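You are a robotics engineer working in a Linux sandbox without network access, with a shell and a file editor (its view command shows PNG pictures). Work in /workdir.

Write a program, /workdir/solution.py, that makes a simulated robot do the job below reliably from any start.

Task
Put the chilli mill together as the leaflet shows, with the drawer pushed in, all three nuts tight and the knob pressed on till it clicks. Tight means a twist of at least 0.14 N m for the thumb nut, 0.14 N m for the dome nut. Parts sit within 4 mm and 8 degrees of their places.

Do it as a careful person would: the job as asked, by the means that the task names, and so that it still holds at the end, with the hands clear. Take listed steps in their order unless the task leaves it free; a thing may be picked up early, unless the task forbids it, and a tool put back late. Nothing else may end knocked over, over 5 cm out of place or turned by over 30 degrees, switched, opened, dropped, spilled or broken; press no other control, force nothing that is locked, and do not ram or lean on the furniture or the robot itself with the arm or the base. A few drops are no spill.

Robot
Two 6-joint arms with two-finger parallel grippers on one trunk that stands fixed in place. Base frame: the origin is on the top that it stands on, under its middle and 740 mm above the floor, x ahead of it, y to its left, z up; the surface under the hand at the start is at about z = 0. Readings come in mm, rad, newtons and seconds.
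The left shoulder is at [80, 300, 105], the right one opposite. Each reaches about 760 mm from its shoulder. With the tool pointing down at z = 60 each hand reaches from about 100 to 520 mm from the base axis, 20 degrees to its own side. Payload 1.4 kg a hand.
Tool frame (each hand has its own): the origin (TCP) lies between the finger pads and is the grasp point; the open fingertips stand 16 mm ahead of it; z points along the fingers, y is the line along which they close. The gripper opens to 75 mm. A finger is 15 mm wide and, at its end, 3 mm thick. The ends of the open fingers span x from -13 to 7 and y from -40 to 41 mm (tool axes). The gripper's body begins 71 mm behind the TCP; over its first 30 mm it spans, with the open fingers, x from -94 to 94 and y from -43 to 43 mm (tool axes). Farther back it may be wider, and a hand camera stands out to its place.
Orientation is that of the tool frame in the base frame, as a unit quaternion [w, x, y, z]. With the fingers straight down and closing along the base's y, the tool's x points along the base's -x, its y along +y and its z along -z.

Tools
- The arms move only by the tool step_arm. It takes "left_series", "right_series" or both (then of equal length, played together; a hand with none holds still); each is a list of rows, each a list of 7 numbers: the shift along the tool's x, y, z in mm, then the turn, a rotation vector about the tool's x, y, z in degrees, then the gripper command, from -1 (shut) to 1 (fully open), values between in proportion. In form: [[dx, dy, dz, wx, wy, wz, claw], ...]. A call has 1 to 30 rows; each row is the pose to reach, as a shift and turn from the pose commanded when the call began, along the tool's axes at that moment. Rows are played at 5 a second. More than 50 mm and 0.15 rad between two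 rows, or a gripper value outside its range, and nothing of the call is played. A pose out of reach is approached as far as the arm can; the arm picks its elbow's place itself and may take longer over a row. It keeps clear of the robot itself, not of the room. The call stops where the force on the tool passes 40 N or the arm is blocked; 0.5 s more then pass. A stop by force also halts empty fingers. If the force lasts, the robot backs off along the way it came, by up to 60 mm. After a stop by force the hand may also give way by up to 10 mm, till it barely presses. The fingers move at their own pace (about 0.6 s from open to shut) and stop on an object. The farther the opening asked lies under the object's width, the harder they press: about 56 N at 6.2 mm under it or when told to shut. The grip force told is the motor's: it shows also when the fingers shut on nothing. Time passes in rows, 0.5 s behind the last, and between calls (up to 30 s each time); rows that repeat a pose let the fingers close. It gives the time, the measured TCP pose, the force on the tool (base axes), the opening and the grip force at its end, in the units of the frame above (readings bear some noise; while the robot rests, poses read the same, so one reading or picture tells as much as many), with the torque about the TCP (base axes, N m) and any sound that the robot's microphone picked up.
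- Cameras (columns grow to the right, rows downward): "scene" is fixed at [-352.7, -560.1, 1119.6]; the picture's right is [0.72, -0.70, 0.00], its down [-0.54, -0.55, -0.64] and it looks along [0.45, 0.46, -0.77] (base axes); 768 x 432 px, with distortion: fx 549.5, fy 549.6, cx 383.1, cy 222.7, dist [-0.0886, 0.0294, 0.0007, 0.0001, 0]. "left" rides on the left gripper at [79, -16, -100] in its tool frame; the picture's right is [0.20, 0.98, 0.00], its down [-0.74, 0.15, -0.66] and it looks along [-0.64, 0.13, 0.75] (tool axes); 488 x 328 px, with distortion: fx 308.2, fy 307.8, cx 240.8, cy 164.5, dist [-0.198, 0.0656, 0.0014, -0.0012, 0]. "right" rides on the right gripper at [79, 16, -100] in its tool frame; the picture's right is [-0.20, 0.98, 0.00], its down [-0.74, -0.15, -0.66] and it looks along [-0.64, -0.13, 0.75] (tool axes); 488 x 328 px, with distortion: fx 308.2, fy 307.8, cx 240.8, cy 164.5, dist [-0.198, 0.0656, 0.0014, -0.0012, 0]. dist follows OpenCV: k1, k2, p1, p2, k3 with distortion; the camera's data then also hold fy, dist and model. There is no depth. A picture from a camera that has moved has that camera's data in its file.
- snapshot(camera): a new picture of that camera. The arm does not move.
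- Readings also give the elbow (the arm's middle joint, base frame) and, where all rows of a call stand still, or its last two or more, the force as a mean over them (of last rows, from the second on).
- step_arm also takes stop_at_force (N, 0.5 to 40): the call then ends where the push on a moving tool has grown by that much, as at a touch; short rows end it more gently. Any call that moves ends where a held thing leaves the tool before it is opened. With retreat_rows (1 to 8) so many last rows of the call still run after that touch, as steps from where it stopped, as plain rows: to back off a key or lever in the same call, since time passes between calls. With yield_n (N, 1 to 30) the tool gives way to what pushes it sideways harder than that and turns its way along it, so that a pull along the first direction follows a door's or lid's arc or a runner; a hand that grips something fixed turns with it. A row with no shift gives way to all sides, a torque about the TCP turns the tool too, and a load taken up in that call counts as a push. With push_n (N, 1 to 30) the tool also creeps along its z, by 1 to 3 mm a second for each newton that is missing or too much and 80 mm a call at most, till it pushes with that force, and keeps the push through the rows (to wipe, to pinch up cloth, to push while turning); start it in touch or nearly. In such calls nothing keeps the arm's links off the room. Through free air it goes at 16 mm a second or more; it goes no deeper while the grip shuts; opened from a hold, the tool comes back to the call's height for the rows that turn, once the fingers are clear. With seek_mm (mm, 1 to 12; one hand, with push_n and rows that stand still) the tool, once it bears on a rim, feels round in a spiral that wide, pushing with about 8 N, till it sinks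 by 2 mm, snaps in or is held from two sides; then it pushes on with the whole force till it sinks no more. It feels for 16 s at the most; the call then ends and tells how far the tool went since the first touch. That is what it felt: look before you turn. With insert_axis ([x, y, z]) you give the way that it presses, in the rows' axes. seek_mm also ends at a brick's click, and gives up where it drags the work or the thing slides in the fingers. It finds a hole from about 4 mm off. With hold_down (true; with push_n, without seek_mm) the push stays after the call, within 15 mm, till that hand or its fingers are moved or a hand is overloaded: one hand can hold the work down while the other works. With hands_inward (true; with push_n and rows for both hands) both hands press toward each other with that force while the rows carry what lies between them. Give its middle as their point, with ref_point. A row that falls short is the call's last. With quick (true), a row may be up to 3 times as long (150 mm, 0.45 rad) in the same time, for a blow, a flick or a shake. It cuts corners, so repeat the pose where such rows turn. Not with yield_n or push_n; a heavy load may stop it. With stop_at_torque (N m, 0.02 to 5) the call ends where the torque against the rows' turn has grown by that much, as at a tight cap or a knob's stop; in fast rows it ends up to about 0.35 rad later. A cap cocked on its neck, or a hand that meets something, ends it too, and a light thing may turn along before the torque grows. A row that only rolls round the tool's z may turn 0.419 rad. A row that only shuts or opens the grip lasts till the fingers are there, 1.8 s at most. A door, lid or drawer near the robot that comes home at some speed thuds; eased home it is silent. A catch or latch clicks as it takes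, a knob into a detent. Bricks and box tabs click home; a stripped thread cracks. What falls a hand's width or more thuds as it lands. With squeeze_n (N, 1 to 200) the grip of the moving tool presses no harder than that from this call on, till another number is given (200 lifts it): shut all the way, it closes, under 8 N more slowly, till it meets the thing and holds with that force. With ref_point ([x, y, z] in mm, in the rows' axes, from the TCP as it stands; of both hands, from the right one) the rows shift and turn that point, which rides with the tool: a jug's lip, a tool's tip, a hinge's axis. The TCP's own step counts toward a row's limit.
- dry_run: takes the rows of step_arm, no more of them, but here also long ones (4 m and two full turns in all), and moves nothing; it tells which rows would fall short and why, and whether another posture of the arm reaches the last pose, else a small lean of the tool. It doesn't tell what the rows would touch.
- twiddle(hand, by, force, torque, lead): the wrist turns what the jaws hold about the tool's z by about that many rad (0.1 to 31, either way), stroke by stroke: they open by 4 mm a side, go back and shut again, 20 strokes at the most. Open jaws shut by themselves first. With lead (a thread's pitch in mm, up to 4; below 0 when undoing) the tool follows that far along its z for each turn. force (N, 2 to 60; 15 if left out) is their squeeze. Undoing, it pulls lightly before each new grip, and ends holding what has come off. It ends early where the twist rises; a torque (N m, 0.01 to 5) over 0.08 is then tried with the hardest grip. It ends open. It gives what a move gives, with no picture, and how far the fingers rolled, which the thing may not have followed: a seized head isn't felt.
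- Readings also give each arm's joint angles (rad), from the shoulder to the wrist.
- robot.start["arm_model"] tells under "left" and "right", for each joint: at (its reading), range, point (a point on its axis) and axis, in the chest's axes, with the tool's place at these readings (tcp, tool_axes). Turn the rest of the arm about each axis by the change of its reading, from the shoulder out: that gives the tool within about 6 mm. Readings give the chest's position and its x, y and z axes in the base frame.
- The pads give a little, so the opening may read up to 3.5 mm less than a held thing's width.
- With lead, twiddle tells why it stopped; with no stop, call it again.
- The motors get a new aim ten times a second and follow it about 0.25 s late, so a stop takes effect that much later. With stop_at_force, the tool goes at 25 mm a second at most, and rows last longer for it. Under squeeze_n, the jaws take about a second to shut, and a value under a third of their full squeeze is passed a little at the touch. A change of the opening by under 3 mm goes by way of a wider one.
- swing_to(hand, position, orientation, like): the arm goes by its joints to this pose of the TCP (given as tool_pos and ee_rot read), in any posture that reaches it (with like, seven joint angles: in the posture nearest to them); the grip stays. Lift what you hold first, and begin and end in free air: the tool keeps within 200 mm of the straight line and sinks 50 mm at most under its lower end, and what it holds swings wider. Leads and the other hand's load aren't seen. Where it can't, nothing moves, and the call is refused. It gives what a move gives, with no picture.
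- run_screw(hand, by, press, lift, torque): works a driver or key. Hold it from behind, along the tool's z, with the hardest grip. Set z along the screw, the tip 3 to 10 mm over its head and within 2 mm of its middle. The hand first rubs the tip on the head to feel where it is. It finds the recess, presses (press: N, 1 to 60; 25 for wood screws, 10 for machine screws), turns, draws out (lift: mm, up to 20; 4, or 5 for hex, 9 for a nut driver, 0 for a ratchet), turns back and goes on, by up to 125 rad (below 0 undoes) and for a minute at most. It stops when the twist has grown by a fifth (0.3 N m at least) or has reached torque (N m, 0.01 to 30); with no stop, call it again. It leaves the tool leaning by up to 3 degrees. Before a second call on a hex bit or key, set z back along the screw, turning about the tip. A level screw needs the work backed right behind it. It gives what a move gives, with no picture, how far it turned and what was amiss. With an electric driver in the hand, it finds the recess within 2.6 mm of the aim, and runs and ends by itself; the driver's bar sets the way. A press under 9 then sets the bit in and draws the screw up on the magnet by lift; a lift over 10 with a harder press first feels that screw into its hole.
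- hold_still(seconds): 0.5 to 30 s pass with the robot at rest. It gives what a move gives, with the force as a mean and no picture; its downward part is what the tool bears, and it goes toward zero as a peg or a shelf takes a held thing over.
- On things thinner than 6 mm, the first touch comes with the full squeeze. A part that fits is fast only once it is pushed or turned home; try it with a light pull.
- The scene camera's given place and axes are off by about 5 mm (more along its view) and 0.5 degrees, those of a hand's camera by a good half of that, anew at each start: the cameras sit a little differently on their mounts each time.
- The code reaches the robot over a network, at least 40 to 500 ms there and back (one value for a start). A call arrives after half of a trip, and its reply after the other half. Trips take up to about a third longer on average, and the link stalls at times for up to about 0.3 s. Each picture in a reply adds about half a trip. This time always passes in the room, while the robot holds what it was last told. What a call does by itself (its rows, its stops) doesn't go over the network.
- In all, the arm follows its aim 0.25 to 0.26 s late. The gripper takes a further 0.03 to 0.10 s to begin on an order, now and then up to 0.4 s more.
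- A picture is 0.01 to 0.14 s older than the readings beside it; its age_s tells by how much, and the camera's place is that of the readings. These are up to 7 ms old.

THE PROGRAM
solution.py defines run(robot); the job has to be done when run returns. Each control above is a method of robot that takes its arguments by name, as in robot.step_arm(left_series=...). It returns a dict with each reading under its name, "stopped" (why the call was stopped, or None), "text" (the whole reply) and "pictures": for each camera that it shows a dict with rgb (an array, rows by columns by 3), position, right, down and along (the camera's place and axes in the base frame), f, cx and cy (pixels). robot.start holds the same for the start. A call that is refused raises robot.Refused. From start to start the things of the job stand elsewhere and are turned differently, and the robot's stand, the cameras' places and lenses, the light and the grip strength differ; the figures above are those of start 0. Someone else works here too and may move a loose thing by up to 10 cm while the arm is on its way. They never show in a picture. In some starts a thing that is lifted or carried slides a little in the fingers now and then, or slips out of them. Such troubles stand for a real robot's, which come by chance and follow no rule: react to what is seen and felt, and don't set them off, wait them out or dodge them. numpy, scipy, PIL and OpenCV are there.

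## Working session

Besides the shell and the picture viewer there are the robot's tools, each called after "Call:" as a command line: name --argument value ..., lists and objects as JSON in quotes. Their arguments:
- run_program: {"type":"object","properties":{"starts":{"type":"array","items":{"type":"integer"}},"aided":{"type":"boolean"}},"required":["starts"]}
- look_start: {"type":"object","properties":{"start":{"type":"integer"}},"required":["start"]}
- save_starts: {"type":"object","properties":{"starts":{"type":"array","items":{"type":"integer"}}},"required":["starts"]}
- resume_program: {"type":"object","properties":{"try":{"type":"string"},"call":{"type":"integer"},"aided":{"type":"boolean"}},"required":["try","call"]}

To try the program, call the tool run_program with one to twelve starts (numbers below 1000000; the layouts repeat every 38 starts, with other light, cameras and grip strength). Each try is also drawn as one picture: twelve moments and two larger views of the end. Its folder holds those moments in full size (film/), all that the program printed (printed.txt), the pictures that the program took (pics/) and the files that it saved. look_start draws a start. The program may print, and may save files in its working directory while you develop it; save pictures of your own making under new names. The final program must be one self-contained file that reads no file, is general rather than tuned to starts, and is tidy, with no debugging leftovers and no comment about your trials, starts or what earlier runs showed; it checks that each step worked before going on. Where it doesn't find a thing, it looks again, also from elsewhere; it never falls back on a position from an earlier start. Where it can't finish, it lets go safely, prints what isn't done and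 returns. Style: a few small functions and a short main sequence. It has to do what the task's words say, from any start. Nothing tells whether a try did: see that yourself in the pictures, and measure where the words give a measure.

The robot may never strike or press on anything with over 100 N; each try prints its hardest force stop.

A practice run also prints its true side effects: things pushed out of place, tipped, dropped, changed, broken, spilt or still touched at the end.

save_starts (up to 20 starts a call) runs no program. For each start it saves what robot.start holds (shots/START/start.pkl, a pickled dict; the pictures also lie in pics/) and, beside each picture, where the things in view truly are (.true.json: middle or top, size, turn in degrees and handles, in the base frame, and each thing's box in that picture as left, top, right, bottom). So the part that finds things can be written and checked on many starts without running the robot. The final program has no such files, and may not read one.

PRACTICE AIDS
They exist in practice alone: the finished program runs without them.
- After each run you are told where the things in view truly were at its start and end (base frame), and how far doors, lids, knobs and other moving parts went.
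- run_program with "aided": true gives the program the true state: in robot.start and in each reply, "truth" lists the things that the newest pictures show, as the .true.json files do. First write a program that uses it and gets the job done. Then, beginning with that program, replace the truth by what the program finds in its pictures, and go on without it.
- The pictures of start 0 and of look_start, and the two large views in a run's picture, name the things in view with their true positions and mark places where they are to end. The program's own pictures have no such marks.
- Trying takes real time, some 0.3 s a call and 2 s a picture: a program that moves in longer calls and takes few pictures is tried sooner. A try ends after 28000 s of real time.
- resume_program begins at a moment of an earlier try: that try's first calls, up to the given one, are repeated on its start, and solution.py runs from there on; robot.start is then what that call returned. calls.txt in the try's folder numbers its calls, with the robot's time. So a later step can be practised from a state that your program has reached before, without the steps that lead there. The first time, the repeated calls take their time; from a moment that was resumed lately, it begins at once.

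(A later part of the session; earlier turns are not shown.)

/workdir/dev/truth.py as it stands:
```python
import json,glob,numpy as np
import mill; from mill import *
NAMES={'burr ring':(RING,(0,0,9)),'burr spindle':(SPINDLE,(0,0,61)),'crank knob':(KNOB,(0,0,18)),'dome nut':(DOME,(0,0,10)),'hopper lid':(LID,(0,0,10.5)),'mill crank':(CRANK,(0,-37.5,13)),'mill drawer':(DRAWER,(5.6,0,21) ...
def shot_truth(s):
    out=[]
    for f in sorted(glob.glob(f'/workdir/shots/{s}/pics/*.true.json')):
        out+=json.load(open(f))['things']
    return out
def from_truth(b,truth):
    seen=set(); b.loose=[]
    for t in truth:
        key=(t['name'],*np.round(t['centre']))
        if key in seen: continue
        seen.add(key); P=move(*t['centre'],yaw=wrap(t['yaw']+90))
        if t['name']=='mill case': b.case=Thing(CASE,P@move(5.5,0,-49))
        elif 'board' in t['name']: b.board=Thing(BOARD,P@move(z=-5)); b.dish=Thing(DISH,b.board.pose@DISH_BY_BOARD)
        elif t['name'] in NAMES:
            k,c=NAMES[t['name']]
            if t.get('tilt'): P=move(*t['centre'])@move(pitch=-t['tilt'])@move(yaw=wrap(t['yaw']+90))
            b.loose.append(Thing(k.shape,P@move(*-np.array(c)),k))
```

```bash
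cd /workdir/dev; cat src/80_fit.py
```

```text
# ---------------------------------------------------------------- fitting

@dataclass
class Gate:
    """A height over its seat at which a part may catch, and the way in which it is worked past that."""
    height: float
    way: object = None
    radius: float = 0
    tilt: float = 0
    turn: float = 0
    depth: float = 6        # how far it can go on below


@dataclass
class Seat:
    """Where a kind of part belongs in the case's frame, and what lies on its way there."""
    kind: Kind
    place: tuple
    gates: tuple = ()
    proud: float = 0        # how high it rests before it is screwed or pressed home
    hover: float = 5


def wobble(gate, above, attempt, skid):
    """Poses over the seat that come down on a gate and circle there, low side first, making up for the skid."""
    fall = np.arange(above, 2, -3)[1:]
    row = np.arange(-len(fall), 30)
    angle = row * np.pi / (5 if gate.tilt else 3)
    vigour = np.interp(row, (2, 6, 20, 28), (0, 0.6, 1, 0)) * (1 + 0.2 * attempt)
    tilt = gate.tilt * np.interp(row, (2, 5, 18, 27), (0, 1, 1, 0))
    x, y = np.outer(skid, np.interp(row, (0, 4, 22, 29), (0, -3, -3.5, 0))) + gate.radius * vigour * [np.cos(angle), np.sin(angle)]
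    z = np.r_[fall, np.interp(range(30), (0, 4, 22, 29), (1, -3.5, -4, -gate.depth - 3))]
    return move(x, y, gate.height + z, -tilt * np.sin(angle), tilt * np.cos(angle), gate.turn * vigour * np.sin(row * np.pi / 7))


def corner_first(gate, above, attempt, skid):
    """Poses that dip one corner of a square into its pocket, drag it into the pocket's corner and set the square straight."""
    corner = np.where(skid < 0, -1, 1) * ((1, 1), (-1, -1), (1, 1), (1, -1), (-1, 1), (1, 1))[attempt]
    row = np.arange(30)
    pitch, roll = np.outer(corner * (1, -1), np.interp(row, (0, 2, 18, 24), (0, 1, 1, 0))) * gate.tilt
    x, y = (np.outer(corner, np.interp(row, (0, 2, 7, 17, 24, 29), (0, -1, -1, 2, 1.2, 0))) * gate.radius
            + np.outer(skid, np.interp(row, (6, 10, 24, 29), (0, -2, -3, 0))))
    z = np.interp(row, (0, 2, 7, 17, 24, 29), (above, 4, -2, -4.5, -7, -gate.depth - 3))
    return move(x, y, gate.height + z, roll, pitch, gate.turn * np.interp(row, (9, 12, 22, 27), (0, 1, 1, 0)) * np.sin(row * np.pi / 4))


def work_down(bench, arm, goal, seat):
    """Lower the load onto its seat through one gate after the other."""
    def height():
        return (inv(goal) @ arm.load.pose)[2, 3]

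    for gate in seat.gates:
        first = gate is seat.gates[0]
        if not gate.way:
            align(bench, arm, goal @ move(z=gate.height + 6), 2)
            continue
        for attempt in range(7):
            if height() < gate.height - 2.5:
                break
            if attempt == 6:
                raise Trouble('the %s does not go down' % seat.kind.name)
            if attempt or first or height() > gate.height + 12:
                align(bench, arm, goal @ move(z=gate.height + (seat.hover if first else 4)), 1)
            skid = (arm.skid(arm.load.pose[:3, 3]) @ goal[:3, :3])[:2]
            steer(arm, goal @ gate.way(gate, height() - gate.height, attempt, skid))
            regard_load(bench, arm)


def bring(bench, seat, goal):
    """Fetch a part and lower it onto its seat; the hand still holds it."""
    rise = seat.gates[0].height + seat.hover + 6
    carry = fetch(bench, seat.kind, lifted(goal, rise))
    travel(bench, carry.arm, carry.goal @ move(z=rise + 14) @ inv(carry.arm.grip))
    check_grip(bench, carry)
    work_down(bench, carry.arm, carry.goal, seat)
    return carry


def on_seat(part, seat):
    off = untwist(inv(seat) @ part.pose)
    return norm(off[:3]) < (3 if part.kind is KNOB else 3.5) and norm(off[3:5]) < 6


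def confirm(bench, part, seat, views=()):
    """Count a loose part as fitted if one of two pictures shows it at the pose of its seat."""
    part.pose, views = seat, list(views)
    for index in range(2):
        views += [close_look(bench, part.middle, views)] if index == len(views) else []
        pose, part.pose = part.pose, seat
        if not track(bench, views[index], part, 2):
            part.pose = pose
        elif on_seat(part, seat):
            bench.loose.remove(part)
            bench.fitted.append(part)
            part.pose = part.pose if part.kind is CRANK else seat
            return part
    if part.pose is seat:
        bench.forget(part)
    raise Trouble('the %s is not on its seat' % part.kind.name)


def retrace(bench, seat, goal):
    """Look for a part that was lost over its seat, where it may lie or hang on a gate."""
    for part in list(bench.lost):
        if part.kind is seat.kind and norm((part.pose - goal)[:2, 3]) < 30:
            view = close_look(bench, Thing(part.shape, goal).middle)
            heights = goal[2, 3] + np.array([0, seat.proud, *(gate.height for gate in seat.gates)])
            pose, fit = max((fit_thing(view, Thing(part.shape, guess, part.kind), spread(2, 2, 2, 3, 3, 8), bench.things())
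                             for guess in move(*goal[:2, 3], heights, yaw=heading(part.pose))), key=lambda option: option[1].support)
            if fit.support > 0.42:
                part.pose = pose
                bench.lost.remove(part)
                bench.loose.append(part)


def fit_part(bench, seat):
    """Put a part on its seat, unless a mishap has left it there."""
    goal = bench.case.pose @ move(*seat.place)
    retrace(bench, seat, goal)
    for part in locate(bench, seat.kind):
        turn = heading(part.pose) - wrap(heading(part.pose) - heading(goal), 360 / part.kind.symmetry)
        place = move(*goal[:2, 3], np.clip(part.pose[2, 3], goal[2, 3], goal[2, 3] + seat.proud), yaw=turn)
        if on_seat(part, place):
            return confirm(bench, part, place)
    carry = bring(bench, seat, goal)
    part = carry.arm.load
    let_go(bench, carry.arm)
    return confirm(bench, part, carry.goal @ move(z=seat.proud), [look(bench, carry.arm)])


def clear_lane(bench):
    """Set aside what stands in the drawer's way."""
    lane = Thing(DRAWER_LANE, bench.case.pose)
    for part in list(bench.loose):
        if part.kind is not DRAWER and lane.distance(apply(part.pose, part.shape.points)).min() < 0:
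            _, carry = choose(bench, [part], lifted(bench.case.pose @ move(z=170)), aside=True)
            if not approach(bench, part, carry):
                raise Trouble("the %s is in the drawer's way" % part.kind.name)
            take(bench, part, carry)
            set_down(bench, carry.arm, carry.goal)


def slide_in(bench, arm, home):
    """Set the drawer's rear end on the ledge, put one corner into the case and then the other."""
    rear = move(65)
    mouth = home @ move(-25)
    for side in (-1, 1, -1, 1):
        row = np.arange(30)
        x = np.interp(row, (0, 3, 9, 17, 22, 29), (-14, -12, -1, 3, 10, 28))
        y = np.interp(row, (9, 16, 20, 26), (-6, 4, 4, 0)) * side
        z = np.interp(row, (0, 4, 20, 29), (4, -2.5, -2, 0.5))
        yaw = np.interp(row, (15, 22), (-11, 0)) * side + np.interp(row, (19, 22, 29), (0, 2.5, 0)) * (-1) ** row
        poses = mouth @ move(x, y, z, yaw=yaw) @ move(pitch=np.interp(row, (16, 24), (3, 0))) @ inv(rear)
        align(bench, arm, poses[0], 1.5)
        steer(arm, poses)
        regard_load(bench, arm)
        if (inv(mouth) @ arm.load.pose @ rear)[0, 3] > 15:
            return
    raise Trouble('the drawer does not go in')


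def push_home(bench, drawer, home):
    """Push the drawer in by its pull with shut fingers."""
    start, end = (pose @ move(-66) for pose in (drawer.pose @ move(-3), home @ move(8)))
    tools, own = grips(PULL)
    side, *grip = cheapest(bench.stance_costs(PULL, [end, start, move(z=30) @ start], without(bench.obstacles(), drawer), own))
    arm, tool = bench.arms[side], tools[tuple(grip)]
    arm.set_opening(0)
    travel(bench, arm, move(z=30) @ start @ tool)
    look(bench, arm)
    arm.settle(arm.line(start @ tool))
    arm.follow(arm.line(end @ move(4) @ tool, 25))
    arm.follow(arm.line(move(z=10) @ end @ move(-20) @ tool))


def fit_drawer(bench, seat):
    home = bench.case.pose @ move(*seat.place)
    drawer = locate(bench, DRAWER)[0]
    if norm((inv(home) @ drawer.pose)[:3, 3] - (-35, 0, 0)) > 45 or abs((drawer.pose - home)[2, 3]) > 7:
        clear_lane(bench)
        carry = fetch(bench, DRAWER, home @ move([-64, -103, -103], [0, 18, -18], [0, 5, 5], yaw=[0, -11, 11]))
        arm, drawer = carry.arm, carry.arm.load
        travel(bench, arm, home @ move(-104, 0, 20) @ inv(arm.grip))
        check_grip(bench, carry)
        slide_in(bench, arm, home)
        let_go(bench, arm)
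        track(bench, look(bench, arm), drawer, 3)
    push_home(bench, drawer, home)
    drawer.pose = home
    if not track(bench, close_look(bench, apply(home, np.array([[-45, 0, 22]]))[0]), drawer, 3):
        bench.forget(drawer)
        raise Trouble('the drawer is not seen in the case')
    if (inv(home) @ drawer.pose)[0, 3] < -2.5:
        raise Trouble('the drawer is not pushed in')
    drawer.pose = home
    bench.loose.remove(drawer)
    bench.fitted.append(drawer)


def best_stroke(bench, kind, pose, obstacles):
    """The arm and the tool poses, in the nut's frame, of the longest clockwise turn that there is room for."""
    tools, own = grips(kind)
    costs = bench.stance_costs(kind, [pose] * 3, obstacles, 1.5 * own) + BLOCKED * np.array([bool(arm.load) for arm in bench.arms])[:, None, None, None]
    worst = np.maximum.accumulate([np.roll(costs, steps, 1) for steps in range(19)])
    steps, side, *grip = cheapest(worst + 80 / (np.arange(19) + 0.01)[:, None, None, None, None])
    if worst[(steps, side, *grip)] >= BLOCKED or steps < 3:
        raise Trouble('there is no room to turn the %s' % kind.name)
    return bench.arms[side], move(yaw=-np.linspace(0, 10 * steps, steps // 2 + 2)) @ tools[tuple(grip)]


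def stroke(arm, turn, width):
    """Open, swing back, grip lightly and turn along these joint rows."""
    back = turn[np.argmin(norm(turn - arm.read, axis=1))::-1]
    aims = arm.ahead(np.concatenate([[arm.read], back, [turn[0]] * 4, turn[1:]]))
    claws = np.where(np.arange(len(aims)) < len(back) + 3, 2 * (width + 9) / OPEN - 1, -1)
    return arm.command(aims, claws, squeeze_n=14, quick=True)


def nut_height(bench, arm, nut, goal):
    """How far over its seat a new picture shows the nut."""
    bench.fitted.remove(nut)
    view = look(bench, arm)
    pose, fit = fit_thing(view, nut, spread(1, 1, 1.5, 0.5, 0.5, 1), bench.things())
    bench.fitted.append(nut)
    if fit.support > 0.3:
        nut.pose = goal @ move(z=(inv(goal) @ pose)[2, 3])
    return (inv(goal) @ nut.pose)[2, 3]


def screw_down(bench, nut, goal):
    """Run a nut down in light, quick strokes, then tighten it till two slow ones in a row meet the torque."""
    arm, tools = best_stroke(bench, nut.kind, goal, without(bench.obstacles(), nut))
    height, width = (inv(goal) @ nut.pose)[2, 3], nut.kind.width
    arm.set_opening(width + 14)
    travel(bench, arm, goal @ move(z=height + 15) @ tools[0] @ move(z=-25))
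    look(bench, arm)
    arm.settle(arm.line(goal @ move(z=height) @ tools[0]))
    for count in range(60):
        reply = stroke(arm, arm.nearest(goal @ move(z=height - 0.3) @ tools), width)
        if count % 2 or height < 2.5 or reply['stopped']:
            height = nut_height(bench, arm, nut, goal)
        if height < 1.2 or not arm.holds(nut.kind):
            break
    angles = np.arange(2, min((len(tools) - 2) * 20, 110), 3.0)
    tight = 0
    for _ in range(16):
        pose = goal @ move(z=max(height - 0.3, 0))
        turn = arm.nearest(pose @ tools)
        arm.set_opening(width + 10)
        arm.follow(turn[np.argmin(norm(turn - arm.read, axis=1))::-1])
        height = nut_height(bench, arm, nut, goal)
        arm.settle(arm.line(pose @ tools[0]))
        arm.set_opening(0, squeeze_n=200)
        if not arm.holds(nut.kind):
            break
        reply = arm.follow(arm.nearest(pose @ move(yaw=-angles) @ tools[0]), stop_at_torque=0.25)
        tight = tight + 1 if reply['stopped'] and arm.holds(nut.kind) else 0
        if tight == 2:
            break
    let_go(bench, arm)
    if tight < 2 or nut_height(bench, arm, nut, goal) > 2.5:
        raise Trouble('the %s does not get tight' % nut.kind.name)


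def fitted_at(bench, seat):
    """The part on a seat, fitted now if it is not there yet."""
    place = bench.case.pose @ move(*seat.place)
    there = [part for part in bench.fitted if part.kind is seat.kind and norm((part.pose - place)[:3, 3]) < 15]
    return there[0] if there else fit_part(bench, seat)


def fit_thumb_nut(bench, seat):
    screw_down(bench, fitted_at(bench, seat), bench.case.pose @ move(*seat.place))


def crank_pin(bench):
    """The crank, and the pose of its pin's foot."""
    crank = next(part for part in bench.fitted if part.kind is CRANK)
    return crank, move(*bench.case.pose[:2, 3], crank.pose[2, 3], yaw=heading(crank.pose)) @ move(y=-78.1)


def fit_dome_nut(bench, seat):
    """The spindle turns freely, so the right hand holds the crank while the left one screws."""
    nut, goal = fitted_at(bench, seat), bench.case.pose @ move(*seat.place)
    (crank, pin), (tools, own), holder = crank_pin(bench), grips(CRANK_PIN), bench.arms[1]
    turning = [Thing(HAND, goal @ move(z=20, yaw=yaw) @ move(pitch=150)) for yaw in (-20, -90)]
    costs = bench.stance_costs(CRANK_PIN, [pin], without(bench.obstacles(), crank) + turning, own, dip=-0.3)[1]
    if costs.min() >= BLOCKED:
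        raise Trouble('the crank cannot be held')
    tool = tools[cheapest(costs)]
    holder.set_opening(30)
    travel(bench, holder, move(z=15) @ pin @ tool @ move(z=-30))
    track(bench, look(bench, holder), crank, 4)
    holder.settle(holder.line(crank_pin(bench)[1] @ tool))
    holder.set_opening(0, squeeze_n=200)
    holder.load, holder.grip = crank, inv(holder.tool) @ crank.pose
    if not 3 < holder.opening < 16:
        raise Trouble('the crank cannot be held')
    screw_down(bench, nut, goal)
    let_go(bench, holder)
    track(bench, look(bench, holder), crank, 4)


def press(arm, force):
    """Press the load straight down with a force, then ease off."""
    here = arm.read
    strain = arm.strain(here, arm.load.pose[:3, 3], (0, 0, -force))
    shares = np.array([0.3, 0.6, 0.8, 1, 1, 1, 0.5, 0])[:, None]
    return arm.command(here + shares * strain + arm.lead(here, shares * np.clip(strain / 0.01, -1, 1)))


def press_home(bench, arm, goal):
    """Press the knob on till it is heard to snap, or is seen to be home after a firm press."""
    for force in (6, 12, 18, 24, 30):
        snapped = press(arm, force).get('heard') in ('snap', 'click')
        regard_load(bench, arm)
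        if (arm.load.pose - goal)[2, 3] < (3 if snapped else 1.5 if force > 12 else -np.inf):
            return
    raise Trouble('the knob does not click')


def turn_crank(bench, arm, place):
    """Bring the knob in the hand to its place: that turns the crank as in the leaflet and sets the spindle straight."""
    crank, axis = crank_pin(bench)[0], bench.case.pose
    for _ in range(5):
        knob = arm.load.pose
        x, y = (inv(axis) @ knob)[:2, 3]
        angle = np.degrees(np.arctan2(x, -y))
        crank.pose = axis @ move(z=(crank.pose - axis)[2, 3], yaw=angle)
        if norm((knob - place)[:3, 3] * (1, 0.8, 0.6)) < 1.2:
            return
        share = np.linspace(0, 1, int(abs(angle) / 1.5) + 3)
        arc = (axis @ move(yaw=-angle * share) @ inv(axis) @ knob)[:, :3, 3]
        arc += np.outer(share, place[:3, 3] - arc[-1])
        arm.settle(arm.nearest(move(*(arc - knob[:3, 3]).T) @ arm.tool, arm.grip[:3, 3]))
        regard_load(bench, arm)


def fit_knob(bench, seat):
    """Put the knob on its pin, or grip it there if a mishap has left it so; press it on and set the crank."""
    goal = crank_pin(bench)[1] @ move(z=5.4)
    retrace(bench, seat, goal)
    knob = locate(bench, KNOB)[0]
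    if norm((knob.pose - goal)[:3, 3]) < 12:
        _, carry = choose(bench, [knob], lifted(goal))
        if not approach(bench, knob, carry):
            raise Trouble('the knob is not on its pin')
        grasp(bench, knob, carry)
    else:
        carry = bring(bench, seat, goal)
    arm, knob, place = carry.arm, carry.arm.load, bench.case.pose @ move(*seat.place)
    try:
        press_home(bench, arm, goal)
        bench.unsteady = CRANK, KNOB, SPINDLE, LID, SPACER, DOME
        turn_crank(bench, arm, place)
    finally:
        let_go(bench, arm)
    confirm(bench, knob, place @ move(yaw=heading(knob.pose)), [look(bench, arm)])
```

```bash
cd /workdir/runs; cat ../dev/g.sh; for k in 0 1 2 3 4 5 6 7 8 9 10 11; do echo "== $k"; grep -n "TROUBLE\|RESULT" 023_start$k/out.txt | cut -c1-130; done
```

```text
#!/bin/bash
# g.sh RUN lo hi keep-pattern
f=$(ls -d /workdir/runs/${1/_/_start} | head -1)/out.txt
awk -v lo=$2 -v hi=$3 '{n=substr($1,2)+0} n>=lo&&n<=hi' $f | grep -E "${4:-.}" | sed -E 's/ [0-9]+s\]/]/; s/([0-9]\.[0-9])[0-9]/\1/g; s/\. /  /g; s/\.\]/]/g; s/ +/ /g; s/\[ /[/g; s/ \]/]/g' | cut -c1-${5:-170}
== 0
136:[110 366s] TROUBLE the crank is not in the fingers
181:[151 455s] RESULT crank ok n3 70s
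201:[169 480s] TROUBLE the hopper is not in the fingers
251:[211 577s] RESULT hopper ok n3 78s
303:[254 651s] TROUBLE the drawer is not in the fingers
345:[288 730s] RESULT drawer ok n3 63s
368:[316 772s] TROUBLE the dome nut is not in the fingers
435:[376 934s] RESULT dome nut ok n3 141s
453:[392 959s] TROUBLE the knob is not in the fingers
584:[510 1375s] TROUBLE the knob is not found
684:[609 1625s] RESULT knob ok n3 648s
== 1
123:[114 378s] TROUBLE the left arm does not get to its place
133:[127 399s] TROUBLE the left arm does not get to its place
264:[247 774s] TROUBLE the spacer ring is not found
265:[247 774s] RESULT spacer ring FAIL n3 774s
292:[263 804s] TROUBLE the knob is not in the fingers
425:[347 1035s] RESULT knob ok n3 202s
467:[367 1069s] TROUBLE the burr ring is not in the fingers
604:[444 1260s] RESULT burr ring ok n3 174s
644:[469 1309s] TROUBLE the thumb nut is not in the fingers
708:[505 1379s] RESULT thumb nut ok n3 55s
== 2
82:[55 143s] TROUBLE the hopper is not in the fingers
122:[91 198s] RESULT hopper ok n3 41s
145:[112 229s] TROUBLE the thumb nut is not in the fingers
226:[193 420s] TROUBLE the thumb nut is not in the fingers
280:[239 527s] TROUBLE no grip on the thumb nut leads to its place
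305:[255 569s] TROUBLE no grip on the thumb nut leads to its place
330:[271 611s] TROUBLE no grip on the thumb nut leads to its place
331:[271 611s] RESULT thumb nut FAIL n3 382s
350:[291 639s] TROUBLE the dome nut is not in the fingers
408:[337 751s] TROUBLE the right arm does not get to its place
410:[340 754s] RESULT dome nut ok n3 103s
434:[369 788s] TROUBLE the spindle is not in the fingers
510:[440 980s] TROUBLE the right arm does not get to its place
545:[491 1044s] TROUBLE a place is out of reach for the left arm
546:[491 1044s] RESULT spindle ok n3 239s
571:[512 1066s] TROUBLE the crank is not in the fingers
621:[559 1178s] RESULT crank ok n3 96s
642:[577 1194s] TROUBLE the burr ring is not in the fingers
692:[623 1253s] RESULT burr ring ok n3 46s
740:[678 1324s] TROUBLE the right arm does not get to its place
754:[695 1349s] TROUBLE the left arm does not get to its place
755:[695 1349s] RESULT spacer ring FAIL n3 1349s
== 3
73:[59 156s] TROUBLE the spindle is not in the fingers
126:[108 257s] RESULT spindle ok n3 83s
138:[126 276s] TROUBLE the left arm does not get to its place
221:[167 326s] TROUBLE the burr ring is not in the fingers
264:[201 390s] RESULT burr ring WRONG ([309.0, 10.0, 230.0], 178) n3 53s
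282:[216 406s] TROUBLE the dome nut is not in the fingers
342:[272 519s] RESULT dome nut ok n3 101s
353:[287 542s] TROUBLE the right arm does not get to its place
384:[322 618s] TROUBLE the crank is not in the fingers
425:[359 692s] RESULT crank ok n3 60s
449:[383 725s] TROUBLE the lid is not in the fingers
514:[451 875s] RESULT lid ok n3 136s
532:[465 889s] TROUBLE the thumb nut is not in the fingers
576:[501 968s] RESULT thumb nut ok n3 68s
594:[516 984s] TROUBLE the spacer ring is not in the fingers
624:[540 1024s] TROUBLE the left arm was stopped on its way
672:[584 1104s] RESULT spacer ring WRONG ([316.0, 7.0, 223.0], 179) n3 105s
689:[601 1126s] TROUBLE the knob is not in the fingers
730:[635 1173s] RESULT knob ok n3 36s
748:[650 1188s] TROUBLE the hopper is not in the fingers
842:[724 1395s] TROUBLE the right arm does not get to its place
880:[758 1445s] RESULT hopper ok n3 241s
== 4
94:[81 254s] TROUBLE the knob is not in the fingers
138:[123 325s] RESULT knob ok n3 53s
149:[136 340s] TROUBLE the left arm does not get to its place
192:[193 404s] TROUBLE the spacer ring is not in the fingers
241:[237 476s] RESULT spacer ring ok n3 59s
259:[251 492s] TROUBLE the spindle is not in the fingers
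369:[349 788s] TROUBLE the spindle is not found
463:[442 1089s] TROUBLE the spindle is not found
464:[442 1089s] RESULT spindle FAIL n3 597s
516:[508 1177s] TROUBLE the crank is not in the fingers
570:[556 1284s] RESULT crank ok n3 93s
592:[575 1311s] TROUBLE the thumb nut is not in the fingers
637:[611 1365s] RESULT thumb nut ok n3 40s
== 5
113:[112 300s] TROUBLE the left arm does not get to its place
175:[153 360s] TROUBLE the dome nut is not in the fingers
235:[198 477s] TROUBLE no grip on the dome nut leads to its place
259:[220 542s] TROUBLE the right arm does not get to its place
352:[286 667s] RESULT dome nut ok n3 293s
395:[322 736s] TROUBLE the spacer ring is not in the fingers
419:[348 800s] TROUBLE the right arm does not get to its place
452:[379 834s] RESULT spacer ring WRONG ([316.0, -43.0, 227.0], 179) n3 84s
473:[401 858s] TROUBLE the hopper is not in the fingers
547:[464 1052s] TROUBLE the right arm does not get to its place
577:[494 1099s] RESULT hopper ok n3 218s
598:[512 1120s] TROUBLE the spindle is not in the fingers
654:[555 1202s] RESULT spindle ok n3 65s
674:[572 1226s] TROUBLE the thumb nut is not in the fingers
749:[643 1359s] RESULT thumb nut ok n3 121s
== 6
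51:[41 126s] TROUBLE the spacer ring is not in the fingers
95:[79 197s] RESULT spacer ring ok n3 53s
113:[106 229s] TROUBLE the left arm does not get to its place
127:[119 244s] TROUBLE the thumb nut is not in the fingers
169:[159 318s] RESULT thumb nut ok n3 297s
193:[181 349s] TROUBLE the knob is not in the fingers
270:[237 509s] TROUBLE the knob has slid in the fingers
335:[275 577s] RESULT knob ok n3 216s
417:[327 653s] TROUBLE the crank is not in the fingers
462:[374 747s] RESULT crank ok n3 76s
480:[391 769s] TROUBLE the spindle is not in the fingers
544:[453 925s] TROUBLE the left arm does not get to its place
567:[468 944s] RESULT spindle ok n3 148s
601:[489 974s] TROUBLE the drawer is not in the fingers
660:[520 1041s] RESULT drawer ok n3 53s
691:[538 1065s] TROUBLE the dome nut is not in the fingers
827:[602 1231s] RESULT dome nut ok n3 152s
860:[622 1262s] TROUBLE the lid is not in the fingers
932:[663 1324s] RESULT lid ok n3 43s
== 7
76:[61 171s] TROUBLE the crank is not in the fingers
137:[103 259s] TROUBLE the crank has slid in the fingers
185:[145 327s] RESULT crank ok n3 145s
218:[171 355s] TROUBLE the knob is not in the fingers
259:[206 419s] RESULT knob ok n3 51s
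281:[223 435s] TROUBLE the dome nut is not in the fingers
313:[249 487s] TROUBLE the right arm was stopped on its way
354:[284 537s] RESULT dome nut ok n3 90s
390:[310 575s] TROUBLE the burr ring is not in the fingers
431:[345 621s] RESULT burr ring ok n3 30s
450:[363 646s] TROUBLE the thumb nut is not in the fingers
497:[403 712s] RESULT thumb nut ok n3 52s
514:[419 738s] TROUBLE the drawer is not in the fingers
555:[449 812s] RESULT drawer ok n3 62s
573:[463 826s] TROUBLE the lid is not in the fingers
699:[599 1195s] TROUBLE the lid is not found
820:[716 1530s] TROUBLE the lid is not found
821:[716 1530s] RESULT lid FAIL n3 705s
== 8
75:[62 210s] TROUBLE the thumb nut is not in the fingers
119:[101 276s] RESULT thumb nut ok n3 51s
149:[123 307s] TROUBLE the knob is not in the fingers
196:[164 383s] RESULT knob ok n3 63s
232:[189 416s] TROUBLE the dome nut is not in the fingers
326:[254 562s] TROUBLE the dome nut has slid in the fingers
374:[285 620s] TROUBLE the dome nut is not in the fingers
455:[366 798s] RESULT dome nut ok n3 367s
476:[385 823s] TROUBLE the lid is not in the fingers
527:[430 892s] RESULT lid ok n3 52s
546:[445 910s] TROUBLE the spindle is not in the fingers
595:[487 992s] RESULT spindle ok n3 65s
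613:[505 1013s] TROUBLE the burr ring is not in the fingers
686:[555 1124s] RESULT burr ring ok n3 92s
696:[561 1135s] TROUBLE the right arm was stopped on its way
796:[607 1207s] TROUBLE the crank is not in the fingers
939:[642 1304s] RESULT crank ok n3 72s
== 9
51:[35 102s] TROUBLE the knob is not in the fingers
133:[108 261s] RESULT knob ok n3 140s
156:[130 282s] TROUBLE the hopper is not in the fingers
201:[172 340s] RESULT hopper ok n3 42s
222:[192 362s] TROUBLE the crank is not in the fingers
328:[284 592s] RESULT crank ok n3 217s
381:[330 682s] TROUBLE the dome nut is not in the fingers
474:[402 816s] TROUBLE the dome nut has slid in the fingers
498:[430 869s] TROUBLE the right arm does not get to its place
505:[441 893s] TROUBLE the right arm does not get to its place
512:[452 915s] TROUBLE the right arm does not get to its place
513:[452 915s] RESULT dome nut FAIL n3 233s
553:[495 966s] TROUBLE the drawer is not in the fingers
654:[567 1128s] RESULT drawer ok n3 147s
672:[587 1155s] TROUBLE the lid is not in the fingers
713:[629 1217s] RESULT lid ok n3 46s
736:[648 1240s] TROUBLE the thumb nut is not in the fingers
759:[666 1307s] TROUBLE no grip on the thumb nut leads to its place
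795:[715 1408s] TROUBLE the right arm does not get to its place
878:[811 1552s] TROUBLE no grip on the thumb nut leads to its place
901:[824 1594s] TROUBLE no grip on the thumb nut leads to its place
902:[824 1594s] RESULT thumb nut FAIL n3 354s
== 10
68:[53 156s] TROUBLE the knob is not in the fingers
147:[126 314s] RESULT knob ok n3 141s
171:[145 342s] TROUBLE the burr ring is not in the fingers
294:[273 564s] RESULT burr ring ok n3 203s
315:[294 596s] TROUBLE the dome nut is not in the fingers
357:[334 676s] RESULT dome nut ok n3 61s
375:[350 699s] TROUBLE the spacer ring is not in the fingers
417:[388 762s] RESULT spacer ring ok n3 48s
438:[405 786s] TROUBLE the lid is not in the fingers
549:[513 1129s] TROUBLE the lid is not found
661:[615 1429s] TROUBLE the lid is not found
662:[615 1429s] RESULT lid FAIL n3 643s
== 11
48:[37 107s] TROUBLE the spindle is not in the fingers
89:[74 165s] RESULT spindle ok n3 39s
111:[93 189s] TROUBLE the lid is not in the fingers
153:[127 242s] RESULT lid ok n3 40s
167:[148 276s] TROUBLE the right arm does not get to its place
207:[190 329s] TROUBLE the right arm does not get to its place
286:[254 644s] TROUBLE no grip on the crank leads to its place
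287:[254 644s] RESULT crank FAIL n3 643s
340:[289 761s] TROUBLE the drawer is not in the fingers
385:[324 862s] RESULT drawer ok n3 83s
407:[345 895s] TROUBLE the burr ring is not in the fingers
474:[399 1015s] RESULT burr ring WRONG ([313.0, 9.0, 231.0], 179) n3 106s
493:[422 1046s] TROUBLE the knob is not in the fingers
570:[498 1232s] RESULT knob ok n3 166s
595:[519 1281s] TROUBLE the thumb nut is not in the fingers
642:[556 1364s] RESULT thumb nut ok n3 70s
```

```bash
cd /workdir/dev; for x in "1 104 114" "2 330 337" "3 117 126" "3 278 287" "4 128 136" "5 104 112" "6 98 106" "11 138 148"; do set -- $x; echo "== $1"; ./g.sh 023_$1 $2 $3 . 230; done
```

```text
== 1
[107] settle 6 miss [-0.5 4.5 0.6] slack 0.6
[108] sight left s77 l273 [-2.5 -1.1 -0.1 0.0 -0.2 0.3]
[108] fit spacer ring s50 l373 [0.0 -0.0 0.4 -0.1 0.3 0.0] at [79.3 47.6 2.3] lean 0.4 yaw 3.7
[114] TROUBLE the left arm does not get to its place
[114] STEP drop
[114] plan ['spacer ring'] -> left 1.7 tilt 30 az 180
== 2
[332] sight right s61 l735 [-0.9 0.1 -0.4 -0.0 0.0 0]
[332] fit dome nut s70 l131 [0.1 -0.0 -0.1 -0.0 -0.0 -0.0] at [310.5 -242.4 37.7] lean 0.1 yaw -1.2
[332] load dome nut [1.2 -252.8 27.7 0.1 -0.0 -1.4] spindle[395 155 71] y-90 t0 nut[366 202 18] y-68 t180 nut[491 -154 18] y8 t0 nut[316 -243 48] y-176 t0
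[334] fit dome nut s63 l131 [0.0 -0.0 0.0 0.0 -0.0 0.1] at [305.5 11 224.6] lean 0.4 yaw -59.9
[334] load dome nut [-2.7 0.6 214.7 -0.0 -0.4 -60.1] spindle[395 155 71] y-90 t0 nut[366 202 18] y-68 t180 nut[491 -154 18] y8 t0 nut[311 9 234] y126 t1
[336] sight right s38 l1676 [1.1 -0.5 -0.0 0.2 0.0 0.0]
[336] fit dome nut s49 l131 [0.0 0.0 0.0 -0.0 0.0 -0.0] at [414.4 -49.6 32.7] lean 0.6 yaw 30.5
[336] load dome nut [106.0 -60.4 22.8 -0.5 0.1 30.2] spindle[395 155 71] y-90 t0 nut[366 202 18] y-68 t180 nut[491 -154 18] y8 t0 nut[423 -52 44] y-144 t1
[337] STOP step_arm stopped in row 3 (right hand): the held thing left the tool; the commanded pose is now the measured one
[337] text: stopped in row 3 (right hand): the held thing left the tool; the commanded pose is now the measured one
[337] TROUBLE the right arm does not get to its place
== 3
[119] settle 6 miss [3.4 -1.2 1.7] slack 0.5
[120] sight left s53 l430 [-0.3 -3.1 1.1 0.1 0.1 0.0]
[120] fit burr ring s49 l558 [0.0 -0.1 0.6 -0.3 -0.0 -0.3] at [416.8 25.5 10.5] lean 0.3 yaw 35.2
[126] TROUBLE the left arm does not get to its place
[126] STEP drop
[126] plan ['burr ring'] -> left 11.6 tilt 8 az -0
== 3
[281] sight right s70 l1148 [-1.0 0.9 0.0 -0.6 0.1 0.5]
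[281] fit crank s62 l554 [-0.2 -2.6 -1.0 0.0 -0.2 0.0] at [214.0 -237.5 9.2] lean 0.2 yaw 33.9
[281] approach ['crank'] -> True
[287] TROUBLE the right arm does not get to its place
[287] STEP drop
[287] plan ['crank'] -> left 0.6 tilt 38 az -89
== 4
[130] sight left s74 l495 [2.3 1.2 1.7 -0.2 0.5 0.0]
[130] fit spacer ring s82 l302 [0.0 -0.4 1.2 -0.1 -0.0 0.2] at [124.5 231.8 1.2] lean 0.2 yaw 2.7
[130] approach ['spacer ring'] -> True
[136] TROUBLE the left arm does not get to its place
[136] STEP drop
[136] plan ['spacer ring'] -> left 7.9 tilt 8 az 20
== 5
[106] sight left s84 l321 [-5.3 1.4 -3.3 -0.1 -1.0 0.2]
[106] fit dome nut s64 l150 [-0.1 -0.1 0.1 -0.0 0.0 -1.0] at [149.8 -231.7 -0.2] lean 0.1 yaw -1.2
[106] approach ['dome nut'] -> True
[112] TROUBLE the left arm does not get to its place
[112] STEP drop
[112] plan ['dome nut'] -> right 5.4 tilt 8 az -90
== 6
[99] settle 6 miss [0.3 1.0 4.7] slack 0.7
[100] sight left s62 l1500 [0.1 -1.0 -0.2 0.3 -0.0 0.0]
[100] fit thumb nut s72 l272 [0.1 -0.0 -0.3 -0.1 -0.1 0.2] at [139.3 65.7 -0.2] lean 0.2 yaw 0.1
[106] TROUBLE the left arm does not get to its place
[106] STEP drop
[106] plan ['thumb nut'] -> right 0.6 tilt 38 az 60
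[106] plan ['thumb nut'] -> left 0.0 tilt 8 az -40
== 11
[141] settle 6 miss [-3.3 -1.8 0.3] slack 0.5
[142] sight right s34 l1068 [0.6 -1.3 -0.8 0.1 0.2 0.3]
[142] fit crank s46 l1165 [3.2 1.4 -0.4 -0.4 0.1 0.5] at [259.5 -170.6 9.1] lean 0.5 yaw -54.5
[148] TROUBLE the right arm does not get to its place
[148] STEP drop
[148] plan ['crank'] -> right 5.2 tilt 8 az 110
```

```bash
cd /workdir/dev; cat harness.py | head -120; diff src_022/40_arm.py src/40_arm.py
```

```text
import os,sys,pickle,time,io
import numpy as np, cv2
import mill
np.set_printoptions(precision=2,suppress=True,linewidth=170)
class Rec:
    def __init__(s,robot,n0=0):
        s._r=robot; s.start=robot.start; s.Refused=robot.Refused; s.n=n0; s.f=open('log.pkl','wb'); s.t0=time.time(); s.c0=time.process_time(); s.sim=robot.start.get('time',0); s.pic=None; s.out=open('out.txt','w',buffering=1)
        pickle.dump(('start',{},robot.start,0),s.f); os.makedirs('ov',exist_ok=True)
    def __getattr__(s,n):
        f=getattr(s._r,n)
        def g(**k):
            flush(); t=time.time(); r=f(**k); s.n+=1; s.sim=r.get('time',s.sim); s.last=r
            q=dict(r)
            if 'pictures' in q: q['pictures']={c:{a:(b if a!='rgb' else cv2.imencode('.png',b)[1]) for a,b in p.items()} for c,p in q['pictures'].items()}
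            pickle.dump((n,k,q,time.time()-t),s.f); s.f.flush()
            if r.get('stopped'): log('STOP',n,r['stopped'])
            ex=extra(r)
            if ex and n!='snapshot': log('  text:',ex)
            return r
        return g
def extra(r):
    return ' | '.join(l for l in r.get('text','').split('\n') if l and not l.startswith(('left_','right_','time:','chest','head pan','left joints','right joints')))[:400]
def load(p):
    out=[]
    with open(p+'/log.pkl','rb') as f:
        while True:
            try: e=pickle.load(f)
            except (EOFError,pickle.UnpicklingError): return out
            for q in e[2].get('pictures',{}).values():
                if q['rgb'].ndim<3: q['rgb']=cv2.imdecode(q['rgb'],1)
            out.append(e)
R=None; OV={}
def log(*a):
    if R is None: print(*a)
    else: print('[%d %.0fs]'%(R.n,R.sim),*[('%.2f'%x if isinstance(x,float) else x) for x in a],file=R.out)
def flush():
    for v,n,items in OV.values(): cv2.imwrite('ov/%03d.jpg'%n,overlay(v,items),[1,88])
    OV.clear()
def overlay(v,items,k=2):
    im=cv2.resize((255*(v.rgb[...,::-1]/255)**.75).astype(np.uint8),None,fx=k,fy=k,interpolation=cv2.INTER_CUBIC)
    for uv,s in items:
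        for p in ((uv+.5)*k-.5).round().astype(int):
            if 0<=p[0]<im.shape[1] and 0<=p[1]<im.shape[0]: im[p[1],p[0]]=(0,255,0) if s>.3 else (0,0,255)
    return im[::-1,::-1] if v.size[0]<600 else im
def mark(view,pts,s=1):
    OV.setdefault(id(view),(view,R.n if R else 0,[]))[2].append((view.pixels(pts),s))
_fit=mill.fit_edges
QUIET=[False]
def fit_edges(view,edges,pivot,prior,guesses=2,start=None):
    f=_fit(view,edges,pivot,prior,guesses,start)
    if R and len(edges) and not QUIET[0] and (start is not None or sys._getframe(1).f_code.co_name!='fit_thing'):
        mark(view,mill.apply(pivot@mill.twist(f.twist)@mill.inv(pivot),edges[:,0]),f.support)
    return f
mill.fit_edges=fit_edges
def named():
    d={k:v for k,v in vars(mill).items() if isinstance(v,(mill.Shape,mill.Kind))}
    d.update({k+'.shape':v.shape for k,v in d.items() if isinstance(v,mill.Kind)}); return d
def save(name,obj):
    ids={id(v):k for k,v in named().items()}
    class P(pickle.Pickler):
        def persistent_id(s,o): return 'robot' if o is R else ids.get(id(o))
    with open('ck_%s.pkl'%name,'wb') as f: pickle.dump(R.n,f); P(f).dump(obj)
    log('CHECKPOINT',name)
def restore(path,robot=None):
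    class U(pickle.Unpickler):
        def persistent_load(s,k): return robot or R if k=='robot' else named()[k]
    with open(path,'rb') as f:
        n=pickle.load(f)
        if R: R.n=n
        return U(f).load()
def begin(robot):
    global R; R=Rec(robot); return R
def end():
    flush(); print('calls',R.n,'sim %.0f real %.0f cpu %.0f'%(R.sim,time.time()-R.t0,time.process_time()-R.c0))
def trace(*names):
    """log calls of mill functions"""
    def wrapf(n,f):
        def g(*a,**k):
            r=f(*a,**k); log(n,[x.kind.name for x in a if isinstance(x,mill.Thing) and x.kind],'->',r if not isinstance(r,mill.Carry) else '%s %.1f tilt %.0f az %.0f'%(r.arm.side,r.cost,180-mill.lean(r.tool),np.degrees(np.arctan2(*(-(r.goal@r.tool)[1::-1,0]))))); return r
        return g
    for n in names: setattr(mill,n,wrapf(n,getattr(mill,n)))
_ft=mill.fit_thing
def fit_thing(view,thing,*a,**k):
    p,f=_ft(view,thing,*a,**k)
    if not QUIET[0]: log('   fit',thing.kind.name if thing.kind else '','s%d l%d'%(100*f.support,f.length),f.twist,'at',p[:3,3],'lean %.1f yaw %.1f'%(mill.lean(p),mill.heading(p)))
    return p,f
mill.fit_thing=fit_thing
_sight=mill.Arm.sight
def sight(s,*a,**k):
    f=_sight(s,*a,**k)
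    if f.length: log('   sight',s.side,'s%d l%d'%(100*f.support,f.length),f.twist)
    return f
mill.Arm.sight=sight
def state(a,tag=''):
    r=R.last; log(tag,'tcp',a.tool[:3,3],'w',a.opening,'F',np.array(r.get(a.side+'_contact_force',[])),'T',np.array(r.get(a.side+'_wrist_torque',[])),*(('load',a.load.pose[:3,3],'lean %.1f'%mill.lean(a.load.pose)) if a.load else ()))
def truth(name):
    for t in R.last.get('truth',[]):
        if name in t['name']: log('   TRUTH',t['name'],t['centre'],t['yaw'],t['tilt'])
_settle=mill.Arm.settle
def settle(s,path,*a,**k):
    n=R.n; _settle(s,path,*a,**k); log('     settle',R.n-n,'miss',(s.forward(s.read)-s.forward(path[-1]))[:3,3],'slack %.2f'%s.slack(s.read).min())
mill.Arm.settle=settle
START=int(os.getcwd().split('start')[-1].split('_')[0]) if 'runs/' in os.getcwd() else None
87a88
>         self.refusals = []                                      # (joints, mm that the robot stops short of them)
171a173,176
>     def refusal_cost(self, joints):
>         """What postures cost for being near one that the robot was found to stop short of."""
>         return np.max([0 * joints[..., 0], *((15 + 8 * short) * (abs(joints - barred).max(-1) < 0.07) for barred, short in self.refusals)], 0)
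> 
173c178
<         """Ask the robot whether it lets the tool come down to a pose."""
---
>         """Ask the robot whether it lets the tool come down to a pose, unless its answer is already counted in."""
174a180,181
>         if self.refusal_cost(there):
>             return True
178c185,188
<         return 'last pose' not in text or 'another posture' in text
---
>         refusal = re.search(r'short by ([\d.]+) mm.*no clear posture', text)
>         if refusal:
>             self.refusals.append((there, float(refusal[1])))
>         return not refusal
292c302,303
<             leaning = 'leant on' in self.follow(path, rest=1)['text']
---
>             reply = self.follow(path, rest=1)
>             leaning = reply['stopped'] or 'leant on' in reply['text']
317a329,331
> 
>     def holds(self, kind):
>         return abs(self.opening + 1 - kind.width) < 5
```

```bash
cd /workdir/dev; cat cl.py; cat replay.py | head -60; python cl.py 023_3:115:126 023_3:281:287 023_4:130:136 2>&1 | cut -c1-220
```

```text
"""cl.py run lo hi : raw calls"""
import sys; sys.path.insert(0,'/workdir/dev')
from replay import *
import pickle
def calls(r):
    L=[]
    with open(r+'/log.pkl','rb') as f:
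        while True:
            try: e=pickle.load(f)
            except Exception: break
            if L: e[2].pop('pictures',None)
            L.append(e)
    return L
def pose(rep,s): return frame(Rotation.from_quat(np.roll(rep[s+'_ee_rot'],-1)).as_matrix(),rep[s+'_tool_pos'])
if __name__=='__main__':
  np.set_printoptions(precision=1)
  for spec in sys.argv[1:]:
    r,lo,hi=spec.split(':'); L=calls(rundir(r)); b=Bench(Fake(L[0][2])); cmd={s:pose(L[0][2],s) for s in ('left','right')}; print(r)
    for n,(name,k,rep,_) in enumerate(L[:int(hi)+1]):
        if name=='snapshot' or n==0: continue
        s=k.get('hand') or ('left' if 'left_series' in k else 'right'); a=b.arms[s=='right']
        if name=='swing_to': cmd[s]=frame(Rotation.from_quat(np.roll(k['orientation'],-1)).as_matrix(),k['position'])
        elif name=='step_arm': cmd[s]=cmd[s]@twist(k[s+'_series'][-1][:6])
        if n>=int(lo) and s+'_ee_rot' in rep:
            P=pose(rep,s); q=a.inverse(P); print(n,s[0],len(k.get(s+'_series',[])),'at',P[:3,3],'off',(P-cmd[s])[:3,3],((q-a.inverse(cmd[s]))*1000).round(0).astype(int),'F',np.array(rep[s+'_contact_force']),'w',rep[s+'_width'],'slack %.2f'%a.slack(q).min(),(rep['stopped'] or '')[:40])
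        if rep.get('stopped'): cmd[s]=pose(rep,s)
import sys,glob,os; sys.path.insert(0,'/workdir/dev')
import harness as H, mill
from mill import *
from truth import *
class Fake:
    def __init__(s,start): s.start=start
def rundir(r): return sorted(glob.glob('/workdir/runs/%s'%r.replace('_','_start',1)))[0]
def replay(r,upto=10**9):
    """yields (n, bench, arm, view, truth) for each hand snapshot; bench holds the truth of the start"""
    L=H.load(rundir(r)); start=L[0][2]; b=Bench(Fake(start)); s=int(r.split('_')[1])
    from_truth(b,(start.get('truth') or [])+shot_truth(s%38))
    for n,(name,k,rep,_) in enumerate(L):
        if n>upto: break
        for a in b.arms:
            if a.side+'_ee_rot' in rep:
                a.read=a.inverse(frame(Rotation.from_quat(np.roll(rep[a.side+'_ee_rot'],-1)).as_matrix(),rep[a.side+'_tool_pos'])); a.opening=rep[a.side+'_width']
        if name=='snapshot' and k['camera']!='scene':
            a=b.arms[k['camera']=='right']; v=View(rep['pictures'][a.side]); a.read=a.inverse(v.pose@inv(a.stated_mount)); a.anchor(v)
            yield n,b,a,v,rep.get('truth',[])
def sheet(ims,c=2,path='/tmp/a.png'):
    while len(ims)%c: ims.append(ims[0]*0)
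    cv2.imwrite(path,np.vstack([np.hstack(ims[i:i+c]) for i in range(0,len(ims),c)]))
023_3
115 l 2 at [428.9  20.9  39.6] off [5.8 7.1 9.4] [ 13 -37  27 -20 -19  -4] F [-2.8  2.9  0.7] w 61.7 slack 0.55 
116 l 2 at [428.6  20.7  39.3] off [13.3  2.8 17.1] [ 15 -39   1 -25 -21   5] F [1.5 1.6 1.7] w 62.1 slack 0.55 
117 l 2 at [428.3  20.7  38.8] off [17.8 -0.1 21.1] [ 15 -41 -11 -32 -23   2] F [1.3 1.6 3.2] w 61.9 slack 0.55 
118 l 2 at [428.6  19.8  37.2] off [13.1  4.4 11.9] [ 16 -34  14 -36 -23  10] F [-2.3  4.3  0. ] w 62.1 slack 0.55 
119 l 2 at [429.   19.9  38.2] off [ 15.4  -0.2 -11.4] [ 16  40 -21 -38 -13  -5] F [ 6.  -2.2 -1.1] w 61.9 slack 0.55 
121 l 2 at [429.6  18.5  39. ] off [11.6  7.5 -9.5] [ 19  37 -24  -1 -25  -4] F [ 6.8 -1.2  0.8] w 62.0 slack 0.57 
122 l 2 at [429.   18.1  37.2] off [26.6 -2.  21.9] [ 20 -34 -25 -50 -30  18] F [4.1 1.5 4.4] w 61.8 slack 0.58 
123 l 2 at [428.8  18.2  37.5] off [27.2 -0.9 15.1] [ 22 -18 -25 -54 -31  22] F [ 5.3 -0.1  3.1] w 61.6 slack 0.58 
124 l 2 at [428.6  18.   37.2] off [29.2 -1.2 21.8] [ 23 -35 -23 -57 -34  26] F [5.6 1.  5. ] w 61.6 slack 0.58 
125 l 2 at [428.7  18.   37.2] off [25.6  3.2 17.2] [ 25 -36  -4 -57 -36  28] F [3.1 3.8 2.5] w 61.6 slack 0.58 
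126 l 2 at [428.6  17.9  37.1] off [29.6  1.2 21.1] [ 26 -37 -18 -57 -38  30] F [4.2 1.8 4.7] w 61.6 slack 0.58 
023_3
282 r 5 at [ 211.3 -243.4   28.2] off [ 0.8 -2.6  6.3] [-14 -12 -19  35   4 -20] F [ 0.3 -2.8  5.7] w 47.9 slack 0.31 
283 r 2 at [ 211.6 -242.9   28.5] off [-8.2 -3.   2.3] [-17 -14   3  41  -1 -12] F [-2.1 -3.1  5.6] w 47.9 slack 0.32 
284 r 2 at [ 211.6 -242.9   28.3] off [-4.8 -3.6  6.6] [-17 -16 -16  48   3  20] F [-0.5 -3.9  6.8] w 47.6 slack 0.32 
285 r 2 at [ 211.6 -242.8   28.2] off [-7.5 -6.8  5.4] [-16 -17 -13  56  21  25] F [-2.1 -4.1  7.9] w 47.5 slack 0.32 
286 r 2 at [ 211.8 -242.7   28.1] off [-5.4 -5.8  6.8] [ -8 -19 -19  55  24  22] F [-1.4 -2.8  6.2] w 47.6 slack 0.31 
287 r 2 at [ 212.  -242.8   28.1] off [-7.6 -5.4  4.7] [ -6 -19  -9  56  25 -15] F [-2.8 -3.1  8.4] w 47.6 slack 0.31 
023_4
131 l 5 at [119.4 227.9  15.7] off [0.3 4.1 4.2] [  5 -15 -10  28 -21   9] F [-0.4  1.7  1.8] w 59.7 slack 0.45 
132 l 2 at [119.8 228.   15.4] off [-8.9  4.6  3.9] [  9  -5  12  35 -12 -10] F [-2.6  4.   1.5] w 59.5 slack 0.45 
133 l 2 at [120.1 227.9  15.4] off [-12.7   5.3   4.9] [11 -6 18 43 -9 -9] F [-3.7  4.5  2. ] w 59.4 slack 0.45 
134 l 2 at [120.4 227.8  15.7] off [-16.9   8.7   4. ] [ 12   4  25  51 -23 -12] F [-2.8  4.6 -0.9] w 59.4 slack 0.45 
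135 l 2 at [120.4 227.9  15.4] off [-16.4   8.9   4.8] [ 14 -13  29  50 -24 -14] F [-4.6  5.1 -0.4] w 59.0 slack 0.45 
136 l 2 at [120.5 227.9  15.5] off [-18.    9.7   4.1] [ 16  -6  32  50 -26 -15] F [-5.3  6.1 -1.3] w 59.0 slack 0.45 
```

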